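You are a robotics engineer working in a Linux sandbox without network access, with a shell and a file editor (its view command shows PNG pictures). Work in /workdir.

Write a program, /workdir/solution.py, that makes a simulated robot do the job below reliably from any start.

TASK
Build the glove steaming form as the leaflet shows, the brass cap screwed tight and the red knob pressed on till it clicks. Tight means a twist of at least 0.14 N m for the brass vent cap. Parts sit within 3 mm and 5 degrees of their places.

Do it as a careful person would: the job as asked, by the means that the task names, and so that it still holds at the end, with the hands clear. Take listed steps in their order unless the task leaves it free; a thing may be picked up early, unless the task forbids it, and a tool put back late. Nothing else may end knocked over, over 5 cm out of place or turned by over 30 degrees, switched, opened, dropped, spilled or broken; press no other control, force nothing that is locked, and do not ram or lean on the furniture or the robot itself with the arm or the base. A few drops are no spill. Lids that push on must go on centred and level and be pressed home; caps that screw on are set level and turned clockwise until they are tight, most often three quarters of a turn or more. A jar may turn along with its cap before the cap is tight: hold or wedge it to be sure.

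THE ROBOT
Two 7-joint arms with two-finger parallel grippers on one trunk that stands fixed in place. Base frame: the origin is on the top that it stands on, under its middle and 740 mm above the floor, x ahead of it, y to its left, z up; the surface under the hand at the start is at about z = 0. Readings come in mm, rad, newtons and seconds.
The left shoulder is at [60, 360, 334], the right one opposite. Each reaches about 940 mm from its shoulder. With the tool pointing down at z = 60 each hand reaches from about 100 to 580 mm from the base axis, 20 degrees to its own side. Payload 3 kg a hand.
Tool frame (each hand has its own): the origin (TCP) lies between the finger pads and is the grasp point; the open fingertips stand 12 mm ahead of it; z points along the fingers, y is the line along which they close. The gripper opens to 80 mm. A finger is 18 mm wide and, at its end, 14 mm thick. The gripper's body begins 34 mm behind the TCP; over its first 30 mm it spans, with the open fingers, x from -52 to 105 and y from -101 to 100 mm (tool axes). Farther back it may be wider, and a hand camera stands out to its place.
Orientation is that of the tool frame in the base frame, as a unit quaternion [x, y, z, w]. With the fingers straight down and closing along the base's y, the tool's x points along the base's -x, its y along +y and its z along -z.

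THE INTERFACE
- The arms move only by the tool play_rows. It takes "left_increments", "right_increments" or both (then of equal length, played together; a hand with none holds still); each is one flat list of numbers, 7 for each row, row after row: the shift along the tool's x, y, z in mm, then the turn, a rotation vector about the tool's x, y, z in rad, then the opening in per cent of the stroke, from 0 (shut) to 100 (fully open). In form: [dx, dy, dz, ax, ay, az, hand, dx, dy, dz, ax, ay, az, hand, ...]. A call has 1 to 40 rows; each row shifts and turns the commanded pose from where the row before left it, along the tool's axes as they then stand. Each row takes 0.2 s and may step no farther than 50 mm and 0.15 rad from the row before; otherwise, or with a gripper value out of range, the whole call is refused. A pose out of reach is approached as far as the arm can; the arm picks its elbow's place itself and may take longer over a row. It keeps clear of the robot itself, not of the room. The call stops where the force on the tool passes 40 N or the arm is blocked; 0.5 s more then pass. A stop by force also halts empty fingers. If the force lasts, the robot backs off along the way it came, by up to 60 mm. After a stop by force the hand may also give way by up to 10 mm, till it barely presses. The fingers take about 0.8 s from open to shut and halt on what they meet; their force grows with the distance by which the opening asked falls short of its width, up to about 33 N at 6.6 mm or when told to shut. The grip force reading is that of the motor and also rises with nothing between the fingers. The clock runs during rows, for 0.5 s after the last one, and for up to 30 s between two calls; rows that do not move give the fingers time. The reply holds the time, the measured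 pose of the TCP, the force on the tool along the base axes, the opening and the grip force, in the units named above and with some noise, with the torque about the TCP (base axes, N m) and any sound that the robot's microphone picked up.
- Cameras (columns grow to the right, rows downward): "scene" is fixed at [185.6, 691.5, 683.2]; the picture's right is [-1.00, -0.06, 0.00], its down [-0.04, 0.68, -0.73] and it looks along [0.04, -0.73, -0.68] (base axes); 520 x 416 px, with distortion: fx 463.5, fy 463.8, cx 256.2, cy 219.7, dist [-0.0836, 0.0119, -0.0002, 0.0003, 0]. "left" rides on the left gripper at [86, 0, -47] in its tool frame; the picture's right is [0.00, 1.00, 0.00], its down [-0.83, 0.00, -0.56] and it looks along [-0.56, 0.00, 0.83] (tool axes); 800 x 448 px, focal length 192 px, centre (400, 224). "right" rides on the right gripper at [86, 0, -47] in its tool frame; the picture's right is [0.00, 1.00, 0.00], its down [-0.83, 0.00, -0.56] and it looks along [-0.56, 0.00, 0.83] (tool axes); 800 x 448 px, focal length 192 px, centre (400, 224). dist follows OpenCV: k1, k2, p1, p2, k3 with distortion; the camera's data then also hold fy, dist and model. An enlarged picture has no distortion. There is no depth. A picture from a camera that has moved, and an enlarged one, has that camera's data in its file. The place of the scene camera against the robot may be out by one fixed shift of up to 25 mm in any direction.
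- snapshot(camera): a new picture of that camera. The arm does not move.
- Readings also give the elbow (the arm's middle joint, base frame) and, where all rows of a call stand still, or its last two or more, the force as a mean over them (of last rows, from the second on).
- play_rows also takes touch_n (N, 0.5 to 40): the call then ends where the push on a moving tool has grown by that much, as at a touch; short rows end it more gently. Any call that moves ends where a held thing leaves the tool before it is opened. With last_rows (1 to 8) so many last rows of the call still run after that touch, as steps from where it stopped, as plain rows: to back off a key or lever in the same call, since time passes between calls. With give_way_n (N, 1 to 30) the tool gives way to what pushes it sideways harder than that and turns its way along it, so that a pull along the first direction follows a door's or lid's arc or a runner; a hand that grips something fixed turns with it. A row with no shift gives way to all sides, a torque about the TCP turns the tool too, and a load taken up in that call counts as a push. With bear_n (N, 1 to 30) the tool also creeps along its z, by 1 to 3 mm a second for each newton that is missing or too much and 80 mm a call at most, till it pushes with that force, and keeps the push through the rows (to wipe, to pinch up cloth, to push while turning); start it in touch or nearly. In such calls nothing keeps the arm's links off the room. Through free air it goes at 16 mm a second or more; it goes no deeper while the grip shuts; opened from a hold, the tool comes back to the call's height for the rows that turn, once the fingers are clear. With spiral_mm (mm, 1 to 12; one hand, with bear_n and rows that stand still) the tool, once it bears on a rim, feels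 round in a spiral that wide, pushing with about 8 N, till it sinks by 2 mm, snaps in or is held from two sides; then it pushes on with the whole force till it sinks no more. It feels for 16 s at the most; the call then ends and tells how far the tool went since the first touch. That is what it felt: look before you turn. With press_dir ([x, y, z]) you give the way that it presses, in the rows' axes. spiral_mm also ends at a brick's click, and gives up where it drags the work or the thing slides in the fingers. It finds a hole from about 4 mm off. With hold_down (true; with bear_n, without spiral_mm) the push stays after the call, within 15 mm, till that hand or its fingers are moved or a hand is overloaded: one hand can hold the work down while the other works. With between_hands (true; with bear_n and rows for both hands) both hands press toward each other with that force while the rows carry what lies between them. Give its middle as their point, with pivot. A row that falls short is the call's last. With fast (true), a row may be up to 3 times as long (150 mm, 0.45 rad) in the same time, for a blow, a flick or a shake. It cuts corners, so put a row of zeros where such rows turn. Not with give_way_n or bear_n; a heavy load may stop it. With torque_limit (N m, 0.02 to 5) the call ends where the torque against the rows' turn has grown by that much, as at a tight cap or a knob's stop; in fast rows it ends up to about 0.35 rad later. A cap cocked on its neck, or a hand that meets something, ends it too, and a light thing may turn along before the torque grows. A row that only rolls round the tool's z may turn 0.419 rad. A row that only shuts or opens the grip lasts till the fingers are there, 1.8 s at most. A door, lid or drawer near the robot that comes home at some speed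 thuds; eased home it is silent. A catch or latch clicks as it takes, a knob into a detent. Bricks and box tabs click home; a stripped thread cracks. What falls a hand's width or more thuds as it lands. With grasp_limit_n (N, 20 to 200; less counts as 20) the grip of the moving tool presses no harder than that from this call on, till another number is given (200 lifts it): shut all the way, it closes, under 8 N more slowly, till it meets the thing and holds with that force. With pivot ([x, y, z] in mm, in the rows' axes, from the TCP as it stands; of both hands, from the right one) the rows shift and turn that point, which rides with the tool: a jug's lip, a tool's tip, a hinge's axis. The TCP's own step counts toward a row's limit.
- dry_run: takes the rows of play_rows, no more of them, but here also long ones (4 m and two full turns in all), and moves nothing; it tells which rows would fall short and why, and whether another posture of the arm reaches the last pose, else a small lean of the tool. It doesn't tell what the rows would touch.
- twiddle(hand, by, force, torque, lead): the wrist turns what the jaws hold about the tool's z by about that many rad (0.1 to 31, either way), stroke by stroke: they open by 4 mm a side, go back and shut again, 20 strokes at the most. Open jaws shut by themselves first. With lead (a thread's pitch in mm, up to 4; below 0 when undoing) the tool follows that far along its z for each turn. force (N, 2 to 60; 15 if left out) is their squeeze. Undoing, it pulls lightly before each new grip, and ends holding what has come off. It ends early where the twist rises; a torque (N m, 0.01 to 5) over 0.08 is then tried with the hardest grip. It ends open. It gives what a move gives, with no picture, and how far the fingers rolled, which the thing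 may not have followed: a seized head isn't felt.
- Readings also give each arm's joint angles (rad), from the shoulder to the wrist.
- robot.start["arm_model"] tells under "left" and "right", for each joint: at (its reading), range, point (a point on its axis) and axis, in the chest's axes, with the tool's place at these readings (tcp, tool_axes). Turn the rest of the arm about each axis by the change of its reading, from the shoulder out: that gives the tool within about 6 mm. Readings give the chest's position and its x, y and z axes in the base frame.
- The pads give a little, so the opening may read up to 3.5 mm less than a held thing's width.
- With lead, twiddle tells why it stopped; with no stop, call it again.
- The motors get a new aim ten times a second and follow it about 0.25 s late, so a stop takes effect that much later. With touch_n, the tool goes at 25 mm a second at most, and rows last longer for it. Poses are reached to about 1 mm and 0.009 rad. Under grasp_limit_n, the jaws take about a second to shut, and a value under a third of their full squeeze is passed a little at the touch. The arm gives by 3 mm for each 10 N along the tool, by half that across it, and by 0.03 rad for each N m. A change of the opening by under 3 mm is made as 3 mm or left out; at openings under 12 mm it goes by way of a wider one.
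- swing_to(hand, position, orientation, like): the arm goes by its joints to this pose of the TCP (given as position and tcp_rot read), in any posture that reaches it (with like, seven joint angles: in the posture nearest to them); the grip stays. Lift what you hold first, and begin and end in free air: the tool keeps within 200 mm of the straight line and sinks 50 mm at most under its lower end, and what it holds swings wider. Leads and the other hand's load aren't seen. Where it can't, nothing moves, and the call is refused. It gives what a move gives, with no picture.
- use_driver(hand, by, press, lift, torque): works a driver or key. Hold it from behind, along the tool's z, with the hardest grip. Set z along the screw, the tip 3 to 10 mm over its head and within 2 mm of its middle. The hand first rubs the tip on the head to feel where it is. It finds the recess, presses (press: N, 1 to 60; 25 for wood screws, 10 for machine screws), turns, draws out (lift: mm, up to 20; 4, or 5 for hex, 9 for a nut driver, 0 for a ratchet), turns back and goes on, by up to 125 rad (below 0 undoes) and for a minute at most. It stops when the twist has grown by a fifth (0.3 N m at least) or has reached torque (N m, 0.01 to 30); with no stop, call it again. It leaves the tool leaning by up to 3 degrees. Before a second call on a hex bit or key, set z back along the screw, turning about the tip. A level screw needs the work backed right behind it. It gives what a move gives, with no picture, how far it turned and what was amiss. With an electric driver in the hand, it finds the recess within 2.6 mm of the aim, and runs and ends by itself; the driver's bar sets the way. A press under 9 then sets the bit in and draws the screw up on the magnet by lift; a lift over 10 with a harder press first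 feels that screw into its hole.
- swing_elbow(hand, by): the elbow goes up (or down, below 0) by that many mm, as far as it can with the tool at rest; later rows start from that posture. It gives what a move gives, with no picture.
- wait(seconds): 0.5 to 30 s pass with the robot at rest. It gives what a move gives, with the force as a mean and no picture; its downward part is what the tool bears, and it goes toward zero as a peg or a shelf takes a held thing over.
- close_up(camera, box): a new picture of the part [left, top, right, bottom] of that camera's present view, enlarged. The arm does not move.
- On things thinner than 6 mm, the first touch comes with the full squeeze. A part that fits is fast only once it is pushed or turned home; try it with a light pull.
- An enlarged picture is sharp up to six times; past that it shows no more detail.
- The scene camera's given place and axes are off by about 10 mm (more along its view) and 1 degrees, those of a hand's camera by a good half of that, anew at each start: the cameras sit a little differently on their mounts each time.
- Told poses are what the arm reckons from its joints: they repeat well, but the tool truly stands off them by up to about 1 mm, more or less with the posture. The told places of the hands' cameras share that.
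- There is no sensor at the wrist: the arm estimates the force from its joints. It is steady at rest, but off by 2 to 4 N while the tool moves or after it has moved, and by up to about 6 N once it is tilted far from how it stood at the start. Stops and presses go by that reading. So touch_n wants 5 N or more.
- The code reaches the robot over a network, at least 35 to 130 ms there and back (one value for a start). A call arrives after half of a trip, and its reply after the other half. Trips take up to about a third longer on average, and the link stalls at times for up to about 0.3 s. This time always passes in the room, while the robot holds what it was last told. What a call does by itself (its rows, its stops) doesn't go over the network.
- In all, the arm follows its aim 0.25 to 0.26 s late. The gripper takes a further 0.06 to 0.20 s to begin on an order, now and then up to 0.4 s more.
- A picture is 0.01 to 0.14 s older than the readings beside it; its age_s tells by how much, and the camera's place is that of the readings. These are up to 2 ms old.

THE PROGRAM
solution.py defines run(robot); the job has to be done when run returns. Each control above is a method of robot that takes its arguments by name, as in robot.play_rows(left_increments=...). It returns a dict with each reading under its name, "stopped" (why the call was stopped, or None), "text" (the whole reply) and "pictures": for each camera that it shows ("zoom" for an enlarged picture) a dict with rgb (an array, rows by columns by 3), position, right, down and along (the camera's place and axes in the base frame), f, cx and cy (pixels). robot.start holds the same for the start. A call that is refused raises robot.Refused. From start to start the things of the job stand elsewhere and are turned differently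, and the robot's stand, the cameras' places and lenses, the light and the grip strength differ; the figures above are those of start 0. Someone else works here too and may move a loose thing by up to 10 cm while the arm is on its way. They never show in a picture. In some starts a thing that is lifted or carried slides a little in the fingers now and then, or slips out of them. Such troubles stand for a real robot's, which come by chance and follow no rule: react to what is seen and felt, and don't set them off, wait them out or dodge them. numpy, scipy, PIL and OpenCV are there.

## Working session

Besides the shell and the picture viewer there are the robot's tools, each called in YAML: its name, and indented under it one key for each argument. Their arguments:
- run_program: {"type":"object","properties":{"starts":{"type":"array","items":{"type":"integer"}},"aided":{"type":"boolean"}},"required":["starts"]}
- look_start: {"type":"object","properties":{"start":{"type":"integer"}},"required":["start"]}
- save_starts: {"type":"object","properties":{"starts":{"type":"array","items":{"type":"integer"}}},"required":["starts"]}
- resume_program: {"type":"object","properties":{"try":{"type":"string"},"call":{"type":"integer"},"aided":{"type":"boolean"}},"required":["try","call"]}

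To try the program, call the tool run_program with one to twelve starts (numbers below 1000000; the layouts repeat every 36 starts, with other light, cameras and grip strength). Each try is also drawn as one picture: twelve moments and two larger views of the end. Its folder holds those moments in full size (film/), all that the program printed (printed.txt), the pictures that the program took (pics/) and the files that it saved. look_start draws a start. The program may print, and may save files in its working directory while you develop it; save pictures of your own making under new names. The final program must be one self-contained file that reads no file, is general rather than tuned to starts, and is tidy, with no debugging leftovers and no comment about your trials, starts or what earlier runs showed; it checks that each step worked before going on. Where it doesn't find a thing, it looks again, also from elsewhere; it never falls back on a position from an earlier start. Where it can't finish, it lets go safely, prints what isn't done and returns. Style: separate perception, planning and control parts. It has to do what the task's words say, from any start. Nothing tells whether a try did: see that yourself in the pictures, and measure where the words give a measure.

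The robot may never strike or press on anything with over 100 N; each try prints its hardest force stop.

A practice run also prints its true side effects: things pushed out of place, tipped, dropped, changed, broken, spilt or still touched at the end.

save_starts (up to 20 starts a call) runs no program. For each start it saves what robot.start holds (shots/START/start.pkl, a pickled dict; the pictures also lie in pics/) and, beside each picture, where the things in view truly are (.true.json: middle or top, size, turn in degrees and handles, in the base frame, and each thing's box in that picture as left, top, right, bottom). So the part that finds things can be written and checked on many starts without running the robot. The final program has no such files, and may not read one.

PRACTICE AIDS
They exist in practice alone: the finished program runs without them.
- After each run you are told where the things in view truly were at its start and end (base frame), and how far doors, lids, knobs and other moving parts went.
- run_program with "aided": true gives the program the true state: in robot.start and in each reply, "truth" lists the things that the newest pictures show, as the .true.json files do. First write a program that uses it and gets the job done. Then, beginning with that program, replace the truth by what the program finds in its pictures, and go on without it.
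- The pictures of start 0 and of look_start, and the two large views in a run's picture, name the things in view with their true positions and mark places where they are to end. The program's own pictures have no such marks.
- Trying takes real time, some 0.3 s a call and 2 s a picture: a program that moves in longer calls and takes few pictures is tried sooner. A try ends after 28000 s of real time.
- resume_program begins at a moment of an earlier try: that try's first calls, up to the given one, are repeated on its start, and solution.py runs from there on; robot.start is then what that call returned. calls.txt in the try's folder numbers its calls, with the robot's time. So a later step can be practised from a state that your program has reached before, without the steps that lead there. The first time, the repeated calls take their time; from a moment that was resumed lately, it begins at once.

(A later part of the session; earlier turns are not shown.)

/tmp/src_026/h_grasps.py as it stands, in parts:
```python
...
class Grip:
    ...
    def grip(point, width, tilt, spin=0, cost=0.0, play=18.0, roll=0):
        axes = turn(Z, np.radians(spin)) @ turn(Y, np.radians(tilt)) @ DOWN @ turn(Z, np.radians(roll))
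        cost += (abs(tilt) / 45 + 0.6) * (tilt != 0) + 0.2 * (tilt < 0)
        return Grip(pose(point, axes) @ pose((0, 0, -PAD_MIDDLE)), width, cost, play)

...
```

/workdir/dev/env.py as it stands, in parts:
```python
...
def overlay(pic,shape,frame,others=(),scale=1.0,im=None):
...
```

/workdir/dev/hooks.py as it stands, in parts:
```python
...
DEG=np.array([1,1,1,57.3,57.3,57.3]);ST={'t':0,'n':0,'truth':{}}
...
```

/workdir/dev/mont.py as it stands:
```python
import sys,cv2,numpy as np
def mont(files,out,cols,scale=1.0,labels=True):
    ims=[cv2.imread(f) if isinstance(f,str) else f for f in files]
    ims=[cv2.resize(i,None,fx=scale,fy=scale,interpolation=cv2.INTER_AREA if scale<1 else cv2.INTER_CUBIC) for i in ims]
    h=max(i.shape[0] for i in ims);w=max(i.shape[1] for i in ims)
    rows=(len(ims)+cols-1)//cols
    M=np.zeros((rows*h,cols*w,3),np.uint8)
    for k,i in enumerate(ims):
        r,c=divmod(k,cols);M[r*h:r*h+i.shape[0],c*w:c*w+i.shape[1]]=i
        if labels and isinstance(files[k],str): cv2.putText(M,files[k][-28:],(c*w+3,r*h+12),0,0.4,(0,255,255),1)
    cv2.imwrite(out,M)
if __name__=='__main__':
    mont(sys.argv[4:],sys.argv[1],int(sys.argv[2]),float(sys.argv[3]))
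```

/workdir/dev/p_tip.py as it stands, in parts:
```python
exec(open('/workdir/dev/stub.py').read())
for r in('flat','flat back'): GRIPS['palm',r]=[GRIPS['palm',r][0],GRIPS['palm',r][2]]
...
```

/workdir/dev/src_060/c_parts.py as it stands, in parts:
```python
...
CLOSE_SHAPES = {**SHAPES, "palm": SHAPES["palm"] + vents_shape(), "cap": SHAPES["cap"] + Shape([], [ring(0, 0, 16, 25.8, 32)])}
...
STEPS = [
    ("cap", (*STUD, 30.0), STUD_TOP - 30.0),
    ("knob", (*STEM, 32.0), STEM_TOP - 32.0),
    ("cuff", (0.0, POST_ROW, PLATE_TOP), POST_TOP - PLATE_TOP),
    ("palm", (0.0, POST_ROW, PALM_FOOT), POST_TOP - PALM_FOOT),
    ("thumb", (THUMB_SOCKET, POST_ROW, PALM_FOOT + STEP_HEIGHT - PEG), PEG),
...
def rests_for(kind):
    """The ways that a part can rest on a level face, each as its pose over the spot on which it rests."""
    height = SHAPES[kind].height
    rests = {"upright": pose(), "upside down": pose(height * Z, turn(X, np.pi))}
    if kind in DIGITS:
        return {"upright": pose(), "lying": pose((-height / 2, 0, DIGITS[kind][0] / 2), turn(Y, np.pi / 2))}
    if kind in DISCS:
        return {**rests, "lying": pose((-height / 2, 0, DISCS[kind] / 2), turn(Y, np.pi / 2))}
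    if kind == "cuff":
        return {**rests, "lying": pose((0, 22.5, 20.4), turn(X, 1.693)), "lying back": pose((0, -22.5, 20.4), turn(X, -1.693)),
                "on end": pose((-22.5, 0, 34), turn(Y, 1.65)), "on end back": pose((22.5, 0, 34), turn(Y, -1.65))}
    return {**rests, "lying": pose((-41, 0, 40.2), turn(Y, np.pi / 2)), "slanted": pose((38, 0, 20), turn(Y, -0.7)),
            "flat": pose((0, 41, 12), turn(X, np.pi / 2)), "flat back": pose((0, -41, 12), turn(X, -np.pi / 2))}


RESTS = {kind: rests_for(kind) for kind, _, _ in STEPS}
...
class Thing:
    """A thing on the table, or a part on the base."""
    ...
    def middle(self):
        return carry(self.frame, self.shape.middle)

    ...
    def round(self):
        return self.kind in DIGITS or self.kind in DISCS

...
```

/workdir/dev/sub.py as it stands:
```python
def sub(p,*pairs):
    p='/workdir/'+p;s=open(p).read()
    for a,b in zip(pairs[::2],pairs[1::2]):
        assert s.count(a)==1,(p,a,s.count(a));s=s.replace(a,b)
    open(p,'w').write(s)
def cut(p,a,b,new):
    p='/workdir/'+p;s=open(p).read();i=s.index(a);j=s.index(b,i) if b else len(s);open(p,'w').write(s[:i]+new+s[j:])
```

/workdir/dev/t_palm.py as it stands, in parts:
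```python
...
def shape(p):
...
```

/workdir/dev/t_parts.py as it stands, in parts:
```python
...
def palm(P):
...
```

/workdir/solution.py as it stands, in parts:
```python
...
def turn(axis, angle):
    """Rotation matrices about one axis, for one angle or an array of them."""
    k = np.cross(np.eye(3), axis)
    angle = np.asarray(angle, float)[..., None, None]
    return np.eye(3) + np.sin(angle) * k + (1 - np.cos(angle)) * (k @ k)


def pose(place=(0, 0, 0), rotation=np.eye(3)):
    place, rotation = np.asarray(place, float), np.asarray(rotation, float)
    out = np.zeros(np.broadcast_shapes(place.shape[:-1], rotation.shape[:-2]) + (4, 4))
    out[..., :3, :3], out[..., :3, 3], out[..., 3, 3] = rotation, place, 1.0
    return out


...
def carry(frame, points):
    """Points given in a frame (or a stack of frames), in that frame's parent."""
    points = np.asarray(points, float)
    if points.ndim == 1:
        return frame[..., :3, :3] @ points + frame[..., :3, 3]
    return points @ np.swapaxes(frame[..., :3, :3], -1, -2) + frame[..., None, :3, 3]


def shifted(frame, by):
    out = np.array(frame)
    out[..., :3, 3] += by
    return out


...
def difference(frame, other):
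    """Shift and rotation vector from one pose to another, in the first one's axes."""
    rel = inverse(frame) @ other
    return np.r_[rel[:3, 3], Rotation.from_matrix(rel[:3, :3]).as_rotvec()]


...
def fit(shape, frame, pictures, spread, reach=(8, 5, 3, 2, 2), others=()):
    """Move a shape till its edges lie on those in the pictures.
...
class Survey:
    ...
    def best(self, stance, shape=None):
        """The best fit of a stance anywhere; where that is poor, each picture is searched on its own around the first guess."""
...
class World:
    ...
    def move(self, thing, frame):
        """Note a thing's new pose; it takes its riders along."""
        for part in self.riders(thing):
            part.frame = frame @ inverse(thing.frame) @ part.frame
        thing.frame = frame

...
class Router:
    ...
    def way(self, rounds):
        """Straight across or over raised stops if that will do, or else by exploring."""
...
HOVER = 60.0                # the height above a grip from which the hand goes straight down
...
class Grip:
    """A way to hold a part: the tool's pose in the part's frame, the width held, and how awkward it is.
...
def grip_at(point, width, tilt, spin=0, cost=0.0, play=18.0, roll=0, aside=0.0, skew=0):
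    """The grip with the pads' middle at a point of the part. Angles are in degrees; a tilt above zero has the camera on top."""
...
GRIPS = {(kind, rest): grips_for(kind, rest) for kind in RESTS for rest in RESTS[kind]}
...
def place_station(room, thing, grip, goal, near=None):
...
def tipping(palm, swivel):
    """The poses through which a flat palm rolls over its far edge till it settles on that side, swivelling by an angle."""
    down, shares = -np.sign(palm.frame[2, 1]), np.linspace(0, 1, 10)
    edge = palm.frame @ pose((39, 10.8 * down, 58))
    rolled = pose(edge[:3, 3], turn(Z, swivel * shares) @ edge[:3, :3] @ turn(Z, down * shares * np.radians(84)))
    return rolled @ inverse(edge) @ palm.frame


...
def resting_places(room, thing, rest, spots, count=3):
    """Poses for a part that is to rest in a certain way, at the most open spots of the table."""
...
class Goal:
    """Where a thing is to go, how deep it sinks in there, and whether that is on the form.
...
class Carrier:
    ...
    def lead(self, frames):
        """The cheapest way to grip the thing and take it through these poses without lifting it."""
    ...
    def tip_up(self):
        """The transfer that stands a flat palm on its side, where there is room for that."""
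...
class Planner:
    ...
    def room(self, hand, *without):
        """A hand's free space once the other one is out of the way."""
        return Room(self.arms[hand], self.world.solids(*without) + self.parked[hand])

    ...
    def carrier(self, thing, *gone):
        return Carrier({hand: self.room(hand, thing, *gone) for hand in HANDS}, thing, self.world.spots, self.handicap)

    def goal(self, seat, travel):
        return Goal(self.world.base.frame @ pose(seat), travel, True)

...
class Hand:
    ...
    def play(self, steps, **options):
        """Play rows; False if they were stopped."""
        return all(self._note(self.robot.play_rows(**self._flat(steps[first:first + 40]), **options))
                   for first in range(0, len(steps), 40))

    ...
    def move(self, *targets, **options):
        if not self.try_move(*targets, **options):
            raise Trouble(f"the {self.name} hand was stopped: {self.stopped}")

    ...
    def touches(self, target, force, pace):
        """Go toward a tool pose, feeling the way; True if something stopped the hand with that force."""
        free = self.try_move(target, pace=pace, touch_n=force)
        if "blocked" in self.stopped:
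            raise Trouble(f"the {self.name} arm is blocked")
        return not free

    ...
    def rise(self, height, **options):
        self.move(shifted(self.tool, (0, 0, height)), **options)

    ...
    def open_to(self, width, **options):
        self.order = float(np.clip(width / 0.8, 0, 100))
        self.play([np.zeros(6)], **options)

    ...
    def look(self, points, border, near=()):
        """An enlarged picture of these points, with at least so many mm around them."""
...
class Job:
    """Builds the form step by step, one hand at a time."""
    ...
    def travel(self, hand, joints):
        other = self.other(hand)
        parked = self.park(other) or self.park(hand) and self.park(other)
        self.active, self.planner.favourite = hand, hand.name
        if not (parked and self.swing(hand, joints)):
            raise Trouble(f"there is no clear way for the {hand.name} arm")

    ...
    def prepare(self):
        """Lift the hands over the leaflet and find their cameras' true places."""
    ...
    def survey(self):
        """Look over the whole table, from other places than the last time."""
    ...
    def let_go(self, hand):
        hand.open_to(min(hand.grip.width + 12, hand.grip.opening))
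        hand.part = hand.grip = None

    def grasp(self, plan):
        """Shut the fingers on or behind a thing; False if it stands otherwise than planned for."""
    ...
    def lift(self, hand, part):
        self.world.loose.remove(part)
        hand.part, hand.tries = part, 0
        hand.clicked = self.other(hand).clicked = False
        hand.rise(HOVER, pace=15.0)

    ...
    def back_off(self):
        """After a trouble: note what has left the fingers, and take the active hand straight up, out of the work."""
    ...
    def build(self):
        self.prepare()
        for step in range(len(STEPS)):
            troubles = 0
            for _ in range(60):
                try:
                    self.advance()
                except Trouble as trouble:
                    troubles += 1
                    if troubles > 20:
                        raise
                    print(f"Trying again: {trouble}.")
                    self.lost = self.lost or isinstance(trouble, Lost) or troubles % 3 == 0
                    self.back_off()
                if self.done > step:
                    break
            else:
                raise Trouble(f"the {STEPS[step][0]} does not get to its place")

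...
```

View /workdir/dev/m.png

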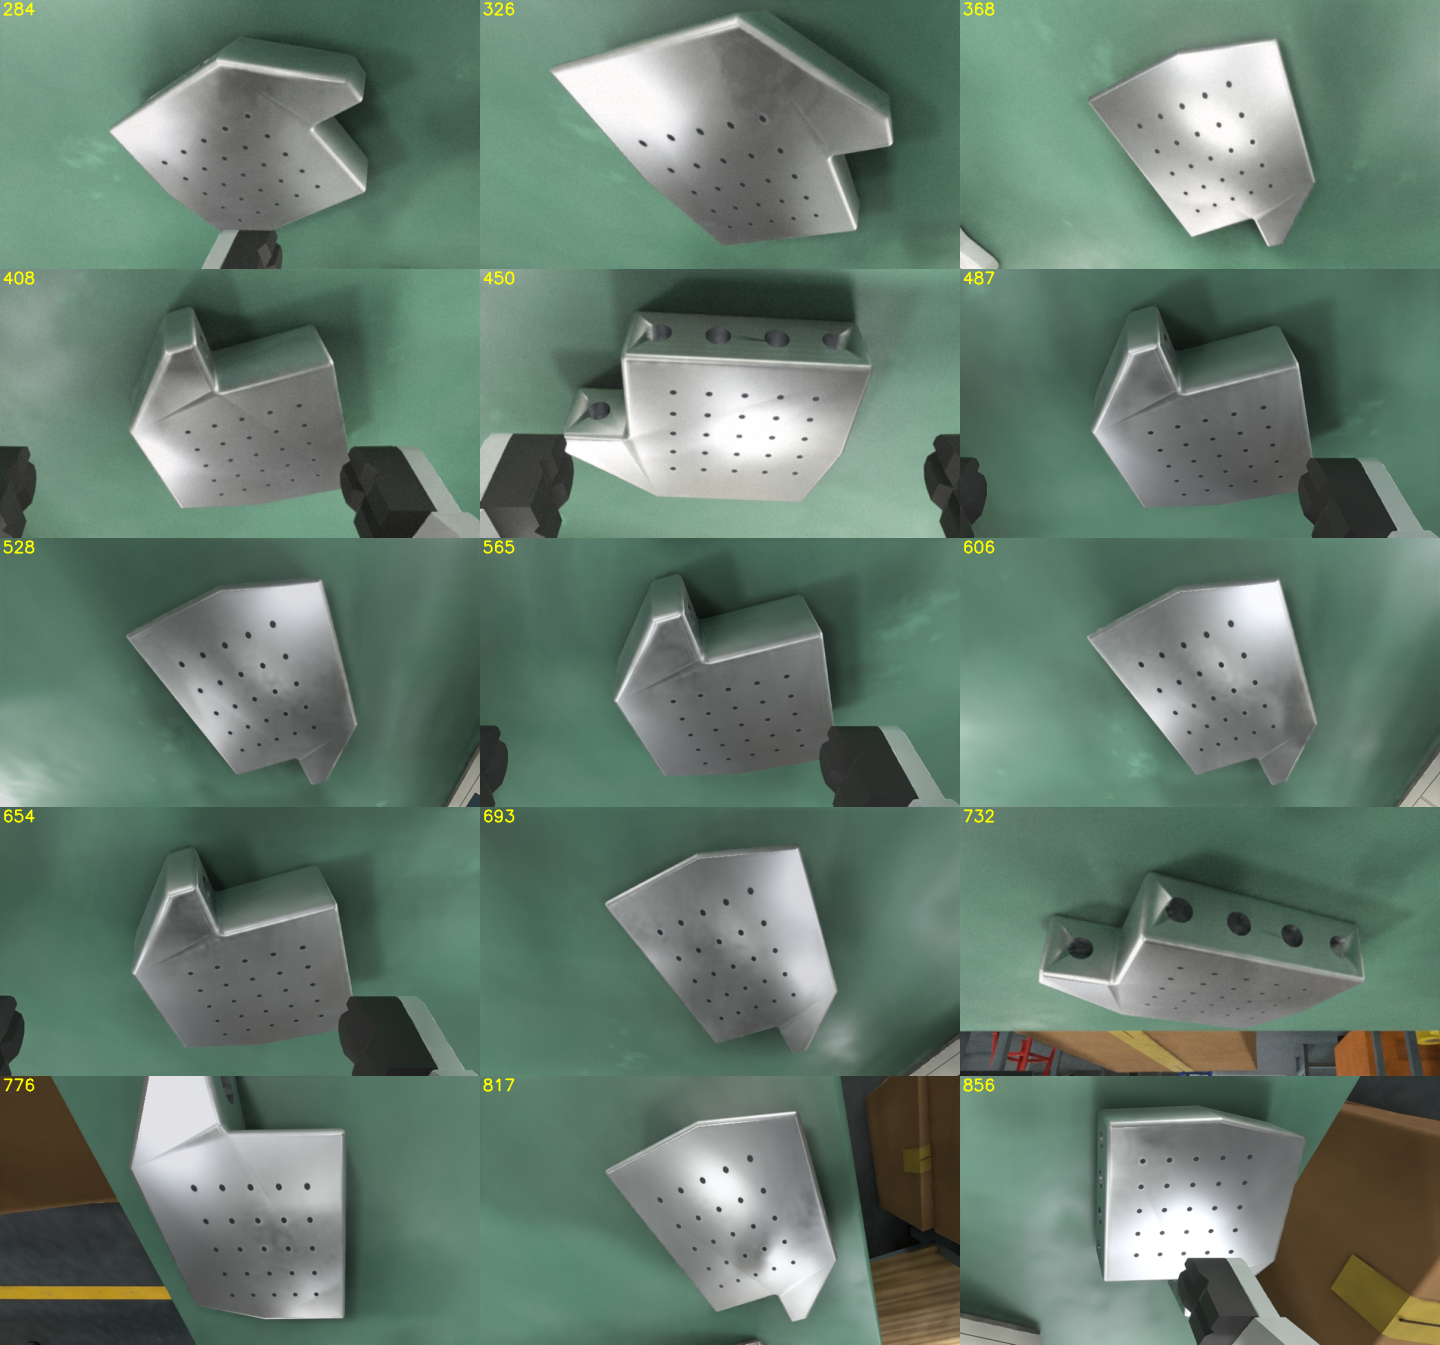

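```bash
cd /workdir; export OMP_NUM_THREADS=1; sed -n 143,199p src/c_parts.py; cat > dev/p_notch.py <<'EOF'
exec(open('/workdir/dev/stub.py').read())
def notch(rest,tau,spin,a=None):
    h=9*(np.cos(np.radians(tau))+np.sin(np.radians(tau)));a=np.radians(a or 24+(h-9)*.7)
    w=9*np.sin(a)+40*np.cos(a)+h*np.sin(2*a);P=np.array([-40.5-h*np.cos(a),0,40+h*np.sin(a)])+w/2*np.array([np.sin(a),0,-np.cos(a)])
    face=pose(P,turn(Y,-a)@turn(X,-np.pi/2 if rest=='flat' else np.pi/2))
    for s in(1,-1):
        g=Grip(face@grip_at((0,0,h+2.5-12),w,s*tau,spin).tool,w,w+16)
        if g.tool[0,2]>=-1e-6: return g
def lay_flat(job):
    w=job.world;P=job.planner;kind,seat,travel=STEPS[3];part=[t for t in w.loose if t.kind=='palm'][0]
    for _ in range(3):
        plan=P.plan(part,seat,travel)
        if job.grasp(plan): break
    h=job.active;job.lift(h,part);best=(np.inf,)
    for F in resting_places(P.room(h.name),part,'upright',w.spots):
        for s,r in((1,'flat'),(-1,'flat back')):
            t=Thing('palm',F@pose(-s*53*Y)@RESTS['palm'][r]);c=P.carrier(t).tip_up().cost
            if c<best[0]:
                st=place_station(P.room(h.name),part,h.grip,Goal(F),h.joints)
                if st.cost<6: best=(c,st,s)
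    c,st,s=best;job.travel(h,st.joints)
    F=st.part@pose(14*Z,turn(X,.6*s));h.move(shifted(F@h.grip.tool,25*Z),F@h.grip.tool,pace=6.)
    h.part=h.grip=None;h.open_to(80);h.rise(100,pace=8.);w.fallen.add('palm');job.lost=True
def held_err(job,h,part,tag):
    F=h.held;pic=h.look(carry(F,part.shape.edges[:,:3]),16);f=fit(CLOSE_SHAPES['palm'],F,[pic],(3,3,3,.1,.1,.1),(16,10,6,4,2,2),h.jaws)
    ST['k']=ST.get('k',0)+1;im=overlay(pic,part.shape,F,h.jaws);cv2.putText(im,tag,(4,24),0,.8,(0,255,255),2);cv2.imwrite(f"n{ST['k']:02d}.png",im)
    print('NOTCH',tag,'w',h.width,'err',(difference(F,f.frame)*DEG).round(1),round(f.share,2))
def _run(robot):
    job=Job(robot);job.prepare();job.survey();w=job.world;P=job.planner;palm=lambda:[t for t in w.loose if t.kind=='palm'][0]
    lay_flat(job);taus=[0,30,45,15]
    for it in range(12):
        try:
            if job.lost: job.survey()
            part=palm();print('NOTCH palm',part.rest,part.middle.round())
            if 'flat' not in part.rest or not taus: return
            GRIPS['palm',part.rest]=[notch(part.rest,taus[0],s) for s in(0,180)]
            for n in(10,7,4):
                fr=shifted(tipping(part,0)[:n],14*Z);fr=np.concatenate([part.frame[None],fr]);plan=P.carrier(part).lead(fr)
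                if plan.hand: break
            if not plan.hand: print('NOTCH no plan',taus.pop(0));continue
            tau=taus[0]
            try:
                if not job.grasp(plan): continue
            except Trouble as e: print('NOTCH grasp failed',tau,job.active.width,plan.grip.width,e);taus.pop(0);raise
            taus.pop(0);h=job.active;P.tried.clear();T0=h.tool;T=part.frame@plan.goal.way@h.grip.tool
            print('NOTCH grasp',tau,'n',n,'w',h.width,round(plan.grip.width,1),ST['F'])
            h.move(T[0],pace=5.);h.play([np.zeros(6)]*15);held_err(job,h,part,f'{tau} lifted')
            h.move(*T[1:],pace=10.);held_err(job,h,part,f'{tau} tipped{n}')
            h.move(*T[-2::-1],pace=20.);held_err(job,h,part,f'{tau} back')
            h.touches(T0,8,3.);job.let_go(h);h.rise(HOVER)
        except Trouble as e: print('Trying again:',e);job.lost=True;job.back_off()
EOF
cp dev/p_notch.py solution.py; python - <<'EOF'
exec(open('/workdir/dev/p_notch.py').read())
for r in('flat','flat back'):
  for tau in(0,30,45):
    for s in(0,180):
        g=notch(r,tau,s);T=RESTS['palm'][r]@g.tool;print(r,tau,s,g.tool[:3,3],g.tool[:3,1],g.tool[:3,2],round(g.width,1),'world z',T[:3,2],T[2,3].round(1))
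EOF
```

```text
def rests_for(kind):
    """The ways that a part can rest on a level face, each as its pose over the spot on which it rests."""
    height = SHAPES[kind].height
    rests = {"upright": pose(), "upside down": pose(height * Z, turn(X, np.pi))}
    if kind in DIGITS:
        return {"upright": pose(), "lying": pose((-height / 2, 0, DIGITS[kind][0] / 2), turn(Y, np.pi / 2))}
    if kind in DISCS:
        return {**rests, "lying": pose((-height / 2, 0, DISCS[kind] / 2), turn(Y, np.pi / 2))}
    if kind == "cuff":
        return {**rests, "lying": pose((0, 22.5, 20.4), turn(X, 1.693)), "lying back": pose((0, -22.5, 20.4), turn(X, -1.693)),
                "on end": pose((-22.5, 0, 34), turn(Y, 1.65)), "on end back": pose((22.5, 0, 34), turn(Y, -1.65))}
    return {**rests, "lying": pose((-41, 0, 40.2), turn(Y, np.pi / 2)), "slanted": pose((38, 0, 20), turn(Y, -0.7)),
            "flat": pose((0, 41, 12), turn(X, np.pi / 2)), "flat back": pose((0, -41, 12), turn(X, -np.pi / 2))}


RESTS = {kind: rests_for(kind) for kind, _, _ in STEPS}

# The half turns after which a part looks nearly the same.
TWINS = {kind: [pose(SHAPES[kind].middle, turn(axis, np.pi)) @ pose(-SHAPES[kind].middle) for axis in axes]
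         for kind, axes in (("cap", [X]), ("knob", [X]), ("cuff", [X, Y, Z]))}


class Thing:
    """A thing on the table, or a part on the base."""

    def __init__(self, kind, frame, shape=None):
        self.kind, self.frame, self.shape = kind, frame, shape or SHAPES[kind]

    @property
    def solids(self):
        return placed(self.frame, self.shape.solids)

    @property
    def middle(self):
        return carry(self.frame, self.shape.middle)

    @property
    def round(self):
        return self.kind in DIGITS or self.kind in DISCS

    @property
    def rest(self):
        """The name of the way that it rests."""
        up, rests = self.frame[2, :3], RESTS.get(self.kind, {"upright": pose()})
        leans = {name: abs(angle_between(rest[2, :3], Z) - angle_between(up, Z)) if self.round else angle_between(rest[2, :3], up)
                 for name, rest in rests.items()}
        return min(leans, key=leans.get) if min(leans.values()) < 0.15 else "leaning"

    def gap(self, solids):
        """How far it is from the table and from these solids."""
        points = np.vstack([self.shape.at(self.frame).rims(1e4 * axis)[0] for axis in (X, Y)])
        return min(points[:, 2].min(), distance(solids, points, 60.0).min())

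    @property
    def upright(self):
        return self.frame[2, 2] > 0.95
flat 0 0 [-39.19   2.5   22.24] [ 0.41  0.   -0.91] [ 0. -1. -0.] 46.9 world z [ 0. -0. -1.] 14.5
flat 0 180 [-39.19   2.5   22.24] [-0.41 -0.    0.91] [ 0. -1. -0.] 46.9 world z [ 0. -0. -1.] 14.5
flat 30 0 [-41.87   5.39  22.55] [ 0.44  0.   -0.9 ] [ 0.45 -0.87  0.22] 49.6 world z [ 0.45 -0.22 -0.87] 17.4
flat 30 180 [-41.87   5.39  22.55] [-0.44 -0.    0.9 ] [ 0.45 -0.87  0.22] 49.6 world z [ 0.45 -0.22 -0.87] 17.4
flat 45 0 [-42.58   5.35  22.4 ] [ 0.45  0.   -0.89] [ 0.63 -0.71  0.32] 50.0 world z [ 0.63 -0.32 -0.71] 17.3
flat 45 180 [-42.58   5.35  22.4 ] [-0.45 -0.    0.89] [ 0.63 -0.71  0.32] 50.0 world z [ 0.63 -0.32 -0.71] 17.3
flat back 0 0 [-39.19  -2.5   22.24] [-0.41  0.    0.91] [ 0.  1. -0.] 46.9 world z [ 0.  0. -1.] 14.5
flat back 0 180 [-39.19  -2.5   22.24] [ 0.41 -0.   -0.91] [ 0.  1. -0.] 46.9 world z [ 0.  0. -1.] 14.5
flat back 30 0 [-41.87  -5.39  22.55] [-0.44  0.    0.9 ] [0.45 0.87 0.22] 49.6 world z [ 0.45  0.22 -0.87] 17.4
flat back 30 180 [-41.87  -5.39  22.55] [ 0.44 -0.   -0.9 ] [0.45 0.87 0.22] 49.6 world z [ 0.45  0.22 -0.87] 17.4
flat back 45 0 [-42.58  -5.35  22.4 ] [-0.45  0.    0.89] [0.63 0.71 0.32] 50.0 world z [ 0.63  0.32 -0.71] 17.3
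flat back 45 180 [-42.58  -5.35  22.4 ] [ 0.45 -0.   -0.89] [0.63 0.71 0.32] 50.0 world z [ 0.63  0.32 -0.71] 17.3
```

run_program:
  starts: [198,186]
  aided: true

```text
start 198: the program ran to its end; ended at 182 s after 107 calls; force stops 0; side effects: none; picture: runs/061_start198/film.png
truly, at the start (base frame, mm): glove form base middle [231.0, -55.0, 49.0], turned -52.0 degrees; cuff block middle [391.0, 128.0, 23.0], turned -136.0 degrees; palm plate middle [300.0, 192.0, 41.0], turned 117.0 degrees; medium finger middle [350.0, -410.0, 46.0], turned -90.0 degrees; long finger middle [350.0, -230.0, 53.0], turned -90.0 degrees; medium finger middle [350.0, -320.0, 46.0], turned -90.0 degrees; short finger middle [470.0, -176.0, 31.0], turned 170.0 degrees; thick thumb middle [274.0, -225.0, 11.0], turned -176.0 degrees; valve knob middle [398.0, -132.0, 9.0], turned -108.0 degrees; brass vent cap middle [420.0, -424.0, 8.0], turned 98.0 degrees; leaflet middle [580.0, 252.0, 133.0], turned -92.0 degrees; banded glove pair middle [590.0, -379.0, 30.0], turned -86.0 degrees; finger rack middle [350.0, -320.0, 11.0], turned -90.0 degrees; banded glove pair middle [591.0, -380.0, 10.0], turned -84.0 degrees; banded glove pair middle [582.0, -535.0, 30.0], turned -91.0 degrees; banded glove pair middle [577.0, -528.0, 10.0], turned -97.0 degrees
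truly, at the end (base frame, mm): glove form base middle [231.0, -55.0, 49.0], turned -52.0 degrees; cuff block middle [391.0, 128.0, 23.0], turned -136.0 degrees; palm plate middle [271.0, 188.0, 12.0], turned -92.0 degrees; medium finger middle [350.0, -410.0, 46.0], turned -90.0 degrees; long finger middle [350.0, -230.0, 53.0], turned -90.0 degrees; medium finger middle [350.0, -320.0, 46.0], turned -90.0 degrees; short finger middle [470.0, -176.0, 31.0], turned 170.0 degrees; valve knob middle [398.0, -132.0, 9.0], turned -108.0 degrees; brass vent cap middle [420.0, -424.0, 8.0], turned 98.0 degrees
the palm did not come between the fingers

start 186: the program ran to its end; ended at 367 s after 228 calls; force stops 0; side effects: none; picture: runs/061_start186/film.png
truly, at the start (base frame, mm): glove form base middle [251.0, -26.0, 49.0], turned 155.0 degrees; palm plate middle [402.0, 127.0, 41.0], turned -15.0 degrees; medium finger middle [273.0, -358.0, 46.0], turned -102.0 degrees; long finger middle [309.0, -181.0, 53.0], turned -102.0 degrees; medium finger middle [291.0, -269.0, 46.0], turned -102.0 degrees; short finger middle [186.0, -164.0, 31.0], turned -149.0 degrees; thick thumb middle [455.0, -34.0, 11.0], turned 122.0 degrees; valve knob middle [413.0, -362.0, 9.0], turned 168.0 degrees; brass vent cap middle [337.0, -443.0, 8.0], turned 106.0 degrees; leaflet middle [606.0, 237.0, 133.0], turned -91.0 degrees; banded glove pair middle [590.0, -379.0, 30.0], turned -86.0 degrees; finger rack middle [291.0, -269.0, 11.0], turned -102.0 degrees; banded glove pair middle [591.0, -380.0, 10.0], turned -84.0 degrees; banded glove pair middle [582.0, -535.0, 30.0], turned -91.0 degrees; banded glove pair middle [577.0, -528.0, 10.0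], turned -97.0 degrees
truly, at the end (base frame, mm): glove form base middle [251.0, -26.0, 49.0], turned 155.0 degrees; palm plate middle [348.0, 108.0, 12.0], turned -118.0 degrees; medium finger middle [273.0, -358.0, 46.0], turned -102.0 degrees; long finger middle [309.0, -181.0, 53.0], turned -102.0 degrees; medium finger middle [291.0, -269.0, 46.0], turned -102.0 degrees; short finger middle [186.0, -164.0, 31.0], turned -149.0 degrees; thick thumb middle [455.0, -34.0, 11.0], turned 122.0 degrees; valve knob middle [413.0, -362.0, 9.0], turned 168.0 degrees; brass vent cap middle [337.0, -443.0, 8.0], turned 106.0 degrees; finger rack middle [291.0, -269.0, 11.0], turned -102.0 degrees
the palm did not come between the fingers / the palm did not come between the fingers / the palm did not come between the fingers / the palm did not come between the fingers
```

```bash
cd /workdir; grep -h "NOTCH\|loose\|  t=" runs/061_start198/log.txt runs/061_start186/log.txt | cut -c1-200
```

```text
    #1 loose 1.0 -0.0 -0.1 -0.0 -0.0 0.3 s0.88 n119
NOTCH palm flat back [260. 204.  12.]
    #2 loose 0.4 -0.0 -0.2 0.0 -0.0 -0.2 s0.57 n74
NOTCH grasp failed 0 19.8 46.890751522682784 the palm did not come between the fingers
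NOTCH palm flat back [272. 187.  12.]
NOTCH no plan 30
NOTCH palm flat back [272. 187.  12.]
NOTCH no plan 45
NOTCH palm flat back [272. 187.  12.]
NOTCH no plan 15
NOTCH palm flat back [272. 187.  12.]
    #1 loose -0.1 0.4 0.2 -0.0 0.0 -0.1 s0.90 n94
NOTCH palm flat back [372. 150.  12.]
    #2 loose 0.5 -0.7 -0.1 0.0 -0.0 -0.2 s0.69 n90
NOTCH grasp failed 0 0.0 46.890751522682784 the palm did not come between the fingers
NOTCH palm flat back [343. 110.  12.]
    #3 loose -0.6 0.4 -0.0 -0.0 0.0 -0.3 s0.42 n44
NOTCH grasp failed 30 53.8 49.61436171548146 the palm did not come between the fingers
NOTCH palm flat back [345. 110.  12.]
    #4 loose -0.5 -0.4 -0.0 0.0 -0.0 -0.4 s0.58 n59
NOTCH grasp failed 45 53.8 49.98854387801019 the palm did not come between the fingers
NOTCH palm flat back [347. 108.  12.]
    #5 loose -0.4 -0.4 -0.1 0.0 0.0 -0.8 s0.62 n65
NOTCH grasp failed 15 52.8 48.53716946829082 the palm did not come between the fingers
NOTCH palm flat back [349. 108.  12.]
```

```bash
cd /workdir; export OMP_NUM_THREADS=1; python - <<'EOF'
import sys;sys.path.insert(0,'dev')
from sub import sub
sub('dev/p_notch.py',"g=Grip(face@grip_at((0,0,h+2.5-12),w,s*tau,spin).tool,w,w+16)","g=Grip(face@grip_at((0,0,h+2.5-12),w,s*tau,spin).tool,w+3,w+18)",
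"a=np.radians(a or 24+(h-9)*.7)","a=np.radians(a or (27 if tau else 32))","taus=[0,30,45,15]","taus=[30,45,15,0]")
EOF
cp dev/p_notch.py solution.py
```

```text
(no output)
```

run_program:
  starts: [198,186]
  aided: true

```text
start 198: the program ran to its end; ended at 349 s after 210 calls; force stops 0; side effects: none; picture: runs/062_start198/film.png
truly, at the start (base frame, mm): glove form base middle [231.0, -55.0, 49.0], turned -52.0 degrees; cuff block middle [391.0, 128.0, 23.0], turned -136.0 degrees; palm plate middle [300.0, 192.0, 41.0], turned 117.0 degrees; medium finger middle [350.0, -410.0, 46.0], turned -90.0 degrees; long finger middle [350.0, -230.0, 53.0], turned -90.0 degrees; medium finger middle [350.0, -320.0, 46.0], turned -90.0 degrees; short finger middle [470.0, -176.0, 31.0], turned 170.0 degrees; thick thumb middle [274.0, -225.0, 11.0], turned -176.0 degrees; valve knob middle [398.0, -132.0, 9.0], turned -108.0 degrees; brass vent cap middle [420.0, -424.0, 8.0], turned 98.0 degrees; leaflet middle [580.0, 252.0, 133.0], turned -92.0 degrees; banded glove pair middle [590.0, -379.0, 30.0], turned -86.0 degrees; finger rack middle [350.0, -320.0, 11.0], turned -90.0 degrees; banded glove pair middle [591.0, -380.0, 10.0], turned -84.0 degrees; banded glove pair middle [582.0, -535.0, 30.0], turned -91.0 degrees; banded glove pair middle [577.0, -528.0, 10.0], turned -97.0 degrees
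truly, at the end (base frame, mm): glove form base middle [231.0, -55.0, 49.0], turned -52.0 degrees; cuff block middle [391.0, 128.0, 23.0], turned -136.0 degrees; palm plate middle [267.0, 127.0, 12.0], turned -65.0 degrees; medium finger middle [350.0, -410.0, 46.0], turned -90.0 degrees; long finger middle [350.0, -230.0, 53.0], turned -90.0 degrees; medium finger middle [350.0, -320.0, 46.0], turned -90.0 degrees; short finger middle [470.0, -176.0, 31.0], turned 170.0 degrees; valve knob middle [398.0, -132.0, 9.0], turned -108.0 degrees; brass vent cap middle [420.0, -424.0, 8.0], turned 98.0 degrees
the right hand was stopped: stopped in row 27 (right hand):  / something is in the way to the palm

start 186: the program ran to its end; ended at 231 s after 142 calls; force stops 0; side effects: none; picture: runs/062_start186/film.png
truly, at the start (base frame, mm): glove form base middle [251.0, -26.0, 49.0], turned 155.0 degrees; palm plate middle [402.0, 127.0, 41.0], turned -15.0 degrees; medium finger middle [273.0, -358.0, 46.0], turned -102.0 degrees; long finger middle [309.0, -181.0, 53.0], turned -102.0 degrees; medium finger middle [291.0, -269.0, 46.0], turned -102.0 degrees; short finger middle [186.0, -164.0, 31.0], turned -149.0 degrees; thick thumb middle [455.0, -34.0, 11.0], turned 122.0 degrees; valve knob middle [413.0, -362.0, 9.0], turned 168.0 degrees; brass vent cap middle [337.0, -443.0, 8.0], turned 106.0 degrees; leaflet middle [606.0, 237.0, 133.0], turned -91.0 degrees; banded glove pair middle [590.0, -379.0, 30.0], turned -86.0 degrees; finger rack middle [291.0, -269.0, 11.0], turned -102.0 degrees; banded glove pair middle [591.0, -380.0, 10.0], turned -84.0 degrees; banded glove pair middle [582.0, -535.0, 30.0], turned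 -91.0 degrees; banded glove pair middle [577.0, -528.0, 10.0], turned -97.0 degrees
truly, at the end (base frame, mm): glove form base middle [251.0, -26.0, 49.0], turned 155.0 degrees; palm plate middle [284.0, 104.0, 41.0], turned -87.0 degrees; medium finger middle [273.0, -358.0, 46.0], turned -102.0 degrees; long finger middle [309.0, -181.0, 53.0], turned -102.0 degrees; medium finger middle [291.0, -269.0, 46.0], turned -102.0 degrees; short finger middle [186.0, -164.0, 31.0], turned -149.0 degrees; thick thumb middle [455.0, -34.0, 11.0], turned 122.0 degrees; valve knob middle [413.0, -362.0, 9.0], turned 168.0 degrees; brass vent cap middle [337.0, -443.0, 8.0], turned 106.0 degrees
the right hand was stopped: stopped in row 27 (right hand):
```

```bash
cd /workdir; grep -h "NOTCH\|Trying\|  t=" runs/062_start198/log.txt runs/062_start186/log.txt | cut -c1-200; python - <<'EOF'
import sys,glob,cv2;sys.path.insert(0,'dev')
from mont import mont
mont([cv2.imread(f) for f in sorted(glob.glob('runs/062_*/n[0-9]*.png'))[:12]],'dev/m.png',3,.6)
EOF
```

```text
NOTCH palm flat back [275. 202.  12.]
NOTCH grasp 30 n 10 w 53.8 52.7 [1.3, 0.8, 1.4]
NOTCH 30 lifted w 53.8 err [ 0.7  0.6  2.3  0.1 -1.2  0.2] 0.71
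NOTCH 30 tipped10 w 53.8 err [ 0.4  1.2  2.4  1.2 -0.9  0. ] 0.62
NOTCH 30 back w 53.8 err [ 0.5  1.1  2.4  1.  -1.1  0.1] 0.67
NOTCH palm flat back [275. 203.  12.]
NOTCH palm flat back [275. 201.  12.]
NOTCH grasp 45 n 4 w 54.1 53.0 [1.8, -0.4, 3.2]
NOTCH 45 lifted w 54.1 err [-0.4  0.1  2.2  0.3 -0.9 -0.4] 0.65
NOTCH 45 tipped4 w 54.1 err [-0.5  0.4  2.1  0.7 -0.6  0.1] 0.68
NOTCH 45 back w 54.1 err [-0.5 -0.3  2.  -0.1 -0.7 -0.1] 0.66
NOTCH palm flat back [275. 201.  12.]
NOTCH palm flat back [279. 200.  12.]
NOTCH grasp 15 n 10 w 52.2 51.6 [0.9, 0.3, 2.2]
NOTCH 15 lifted w 52.2 err [-1.5 -0.9  1.4  0.1 -1.7 -0.1] 0.49
    t=265 r [225. 171.  96.] F=[0.5, -1.2, 2.6] w=0.0 heard=None stopped in row 27 (right hand): the held thing left the tool; the commanded pose is now th
Trying again: the right hand was stopped: stopped in row 27 (right hand): the held thing left the tool; the commanded pose is now the measured one
NOTCH palm flat back [268. 127.  12.]
NOTCH grasp failed 0 65.1 49.78034364104839 something is in the way to the palm
Trying again: something is in the way to the palm
NOTCH palm flat back [268. 127.  12.]
NOTCH palm flat back [366. 146.  12.]
NOTCH grasp 30 n 7 w 53.8 52.7 [0.9, -1.5, 0.2]
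NOTCH 30 lifted w 53.8 err [ 1.6 -0.8  3.2 -1.4 -2.6 -0.2] 0.58
NOTCH 30 tipped7 w 53.8 err [ 1.   0.7  3.8 -0.2 -2.   0.1] 0.79
NOTCH 30 back w 53.4 err [ 1.2  0.7  2.5  0.6 -2.  -0.2] 0.45
NOTCH palm flat back [367. 146.  12.]
NOTCH no plan 45
NOTCH palm flat back [367. 146.  12.]
NOTCH palm flat back [367. 142.  12.]
NOTCH grasp 15 n 10 w 52.2 51.6 [-0.4, -0.5, 0.1]
NOTCH 15 lifted w 52.2 err [-1.8 -1.1 -0.6 -0.3  3.2 -1. ] 0.48
    t=208 r [308. 161.  96.] F=[-1.3, 1.3, 1.0] w=0.0 heard=None stopped in row 27 (right hand): the held thing left the tool; the commanded pose is now th
Trying again: the right hand was stopped: stopped in row 27 (right hand): the held thing left the tool; the commanded pose is now the measured one
NOTCH palm upright [284. 104.  42.]
```

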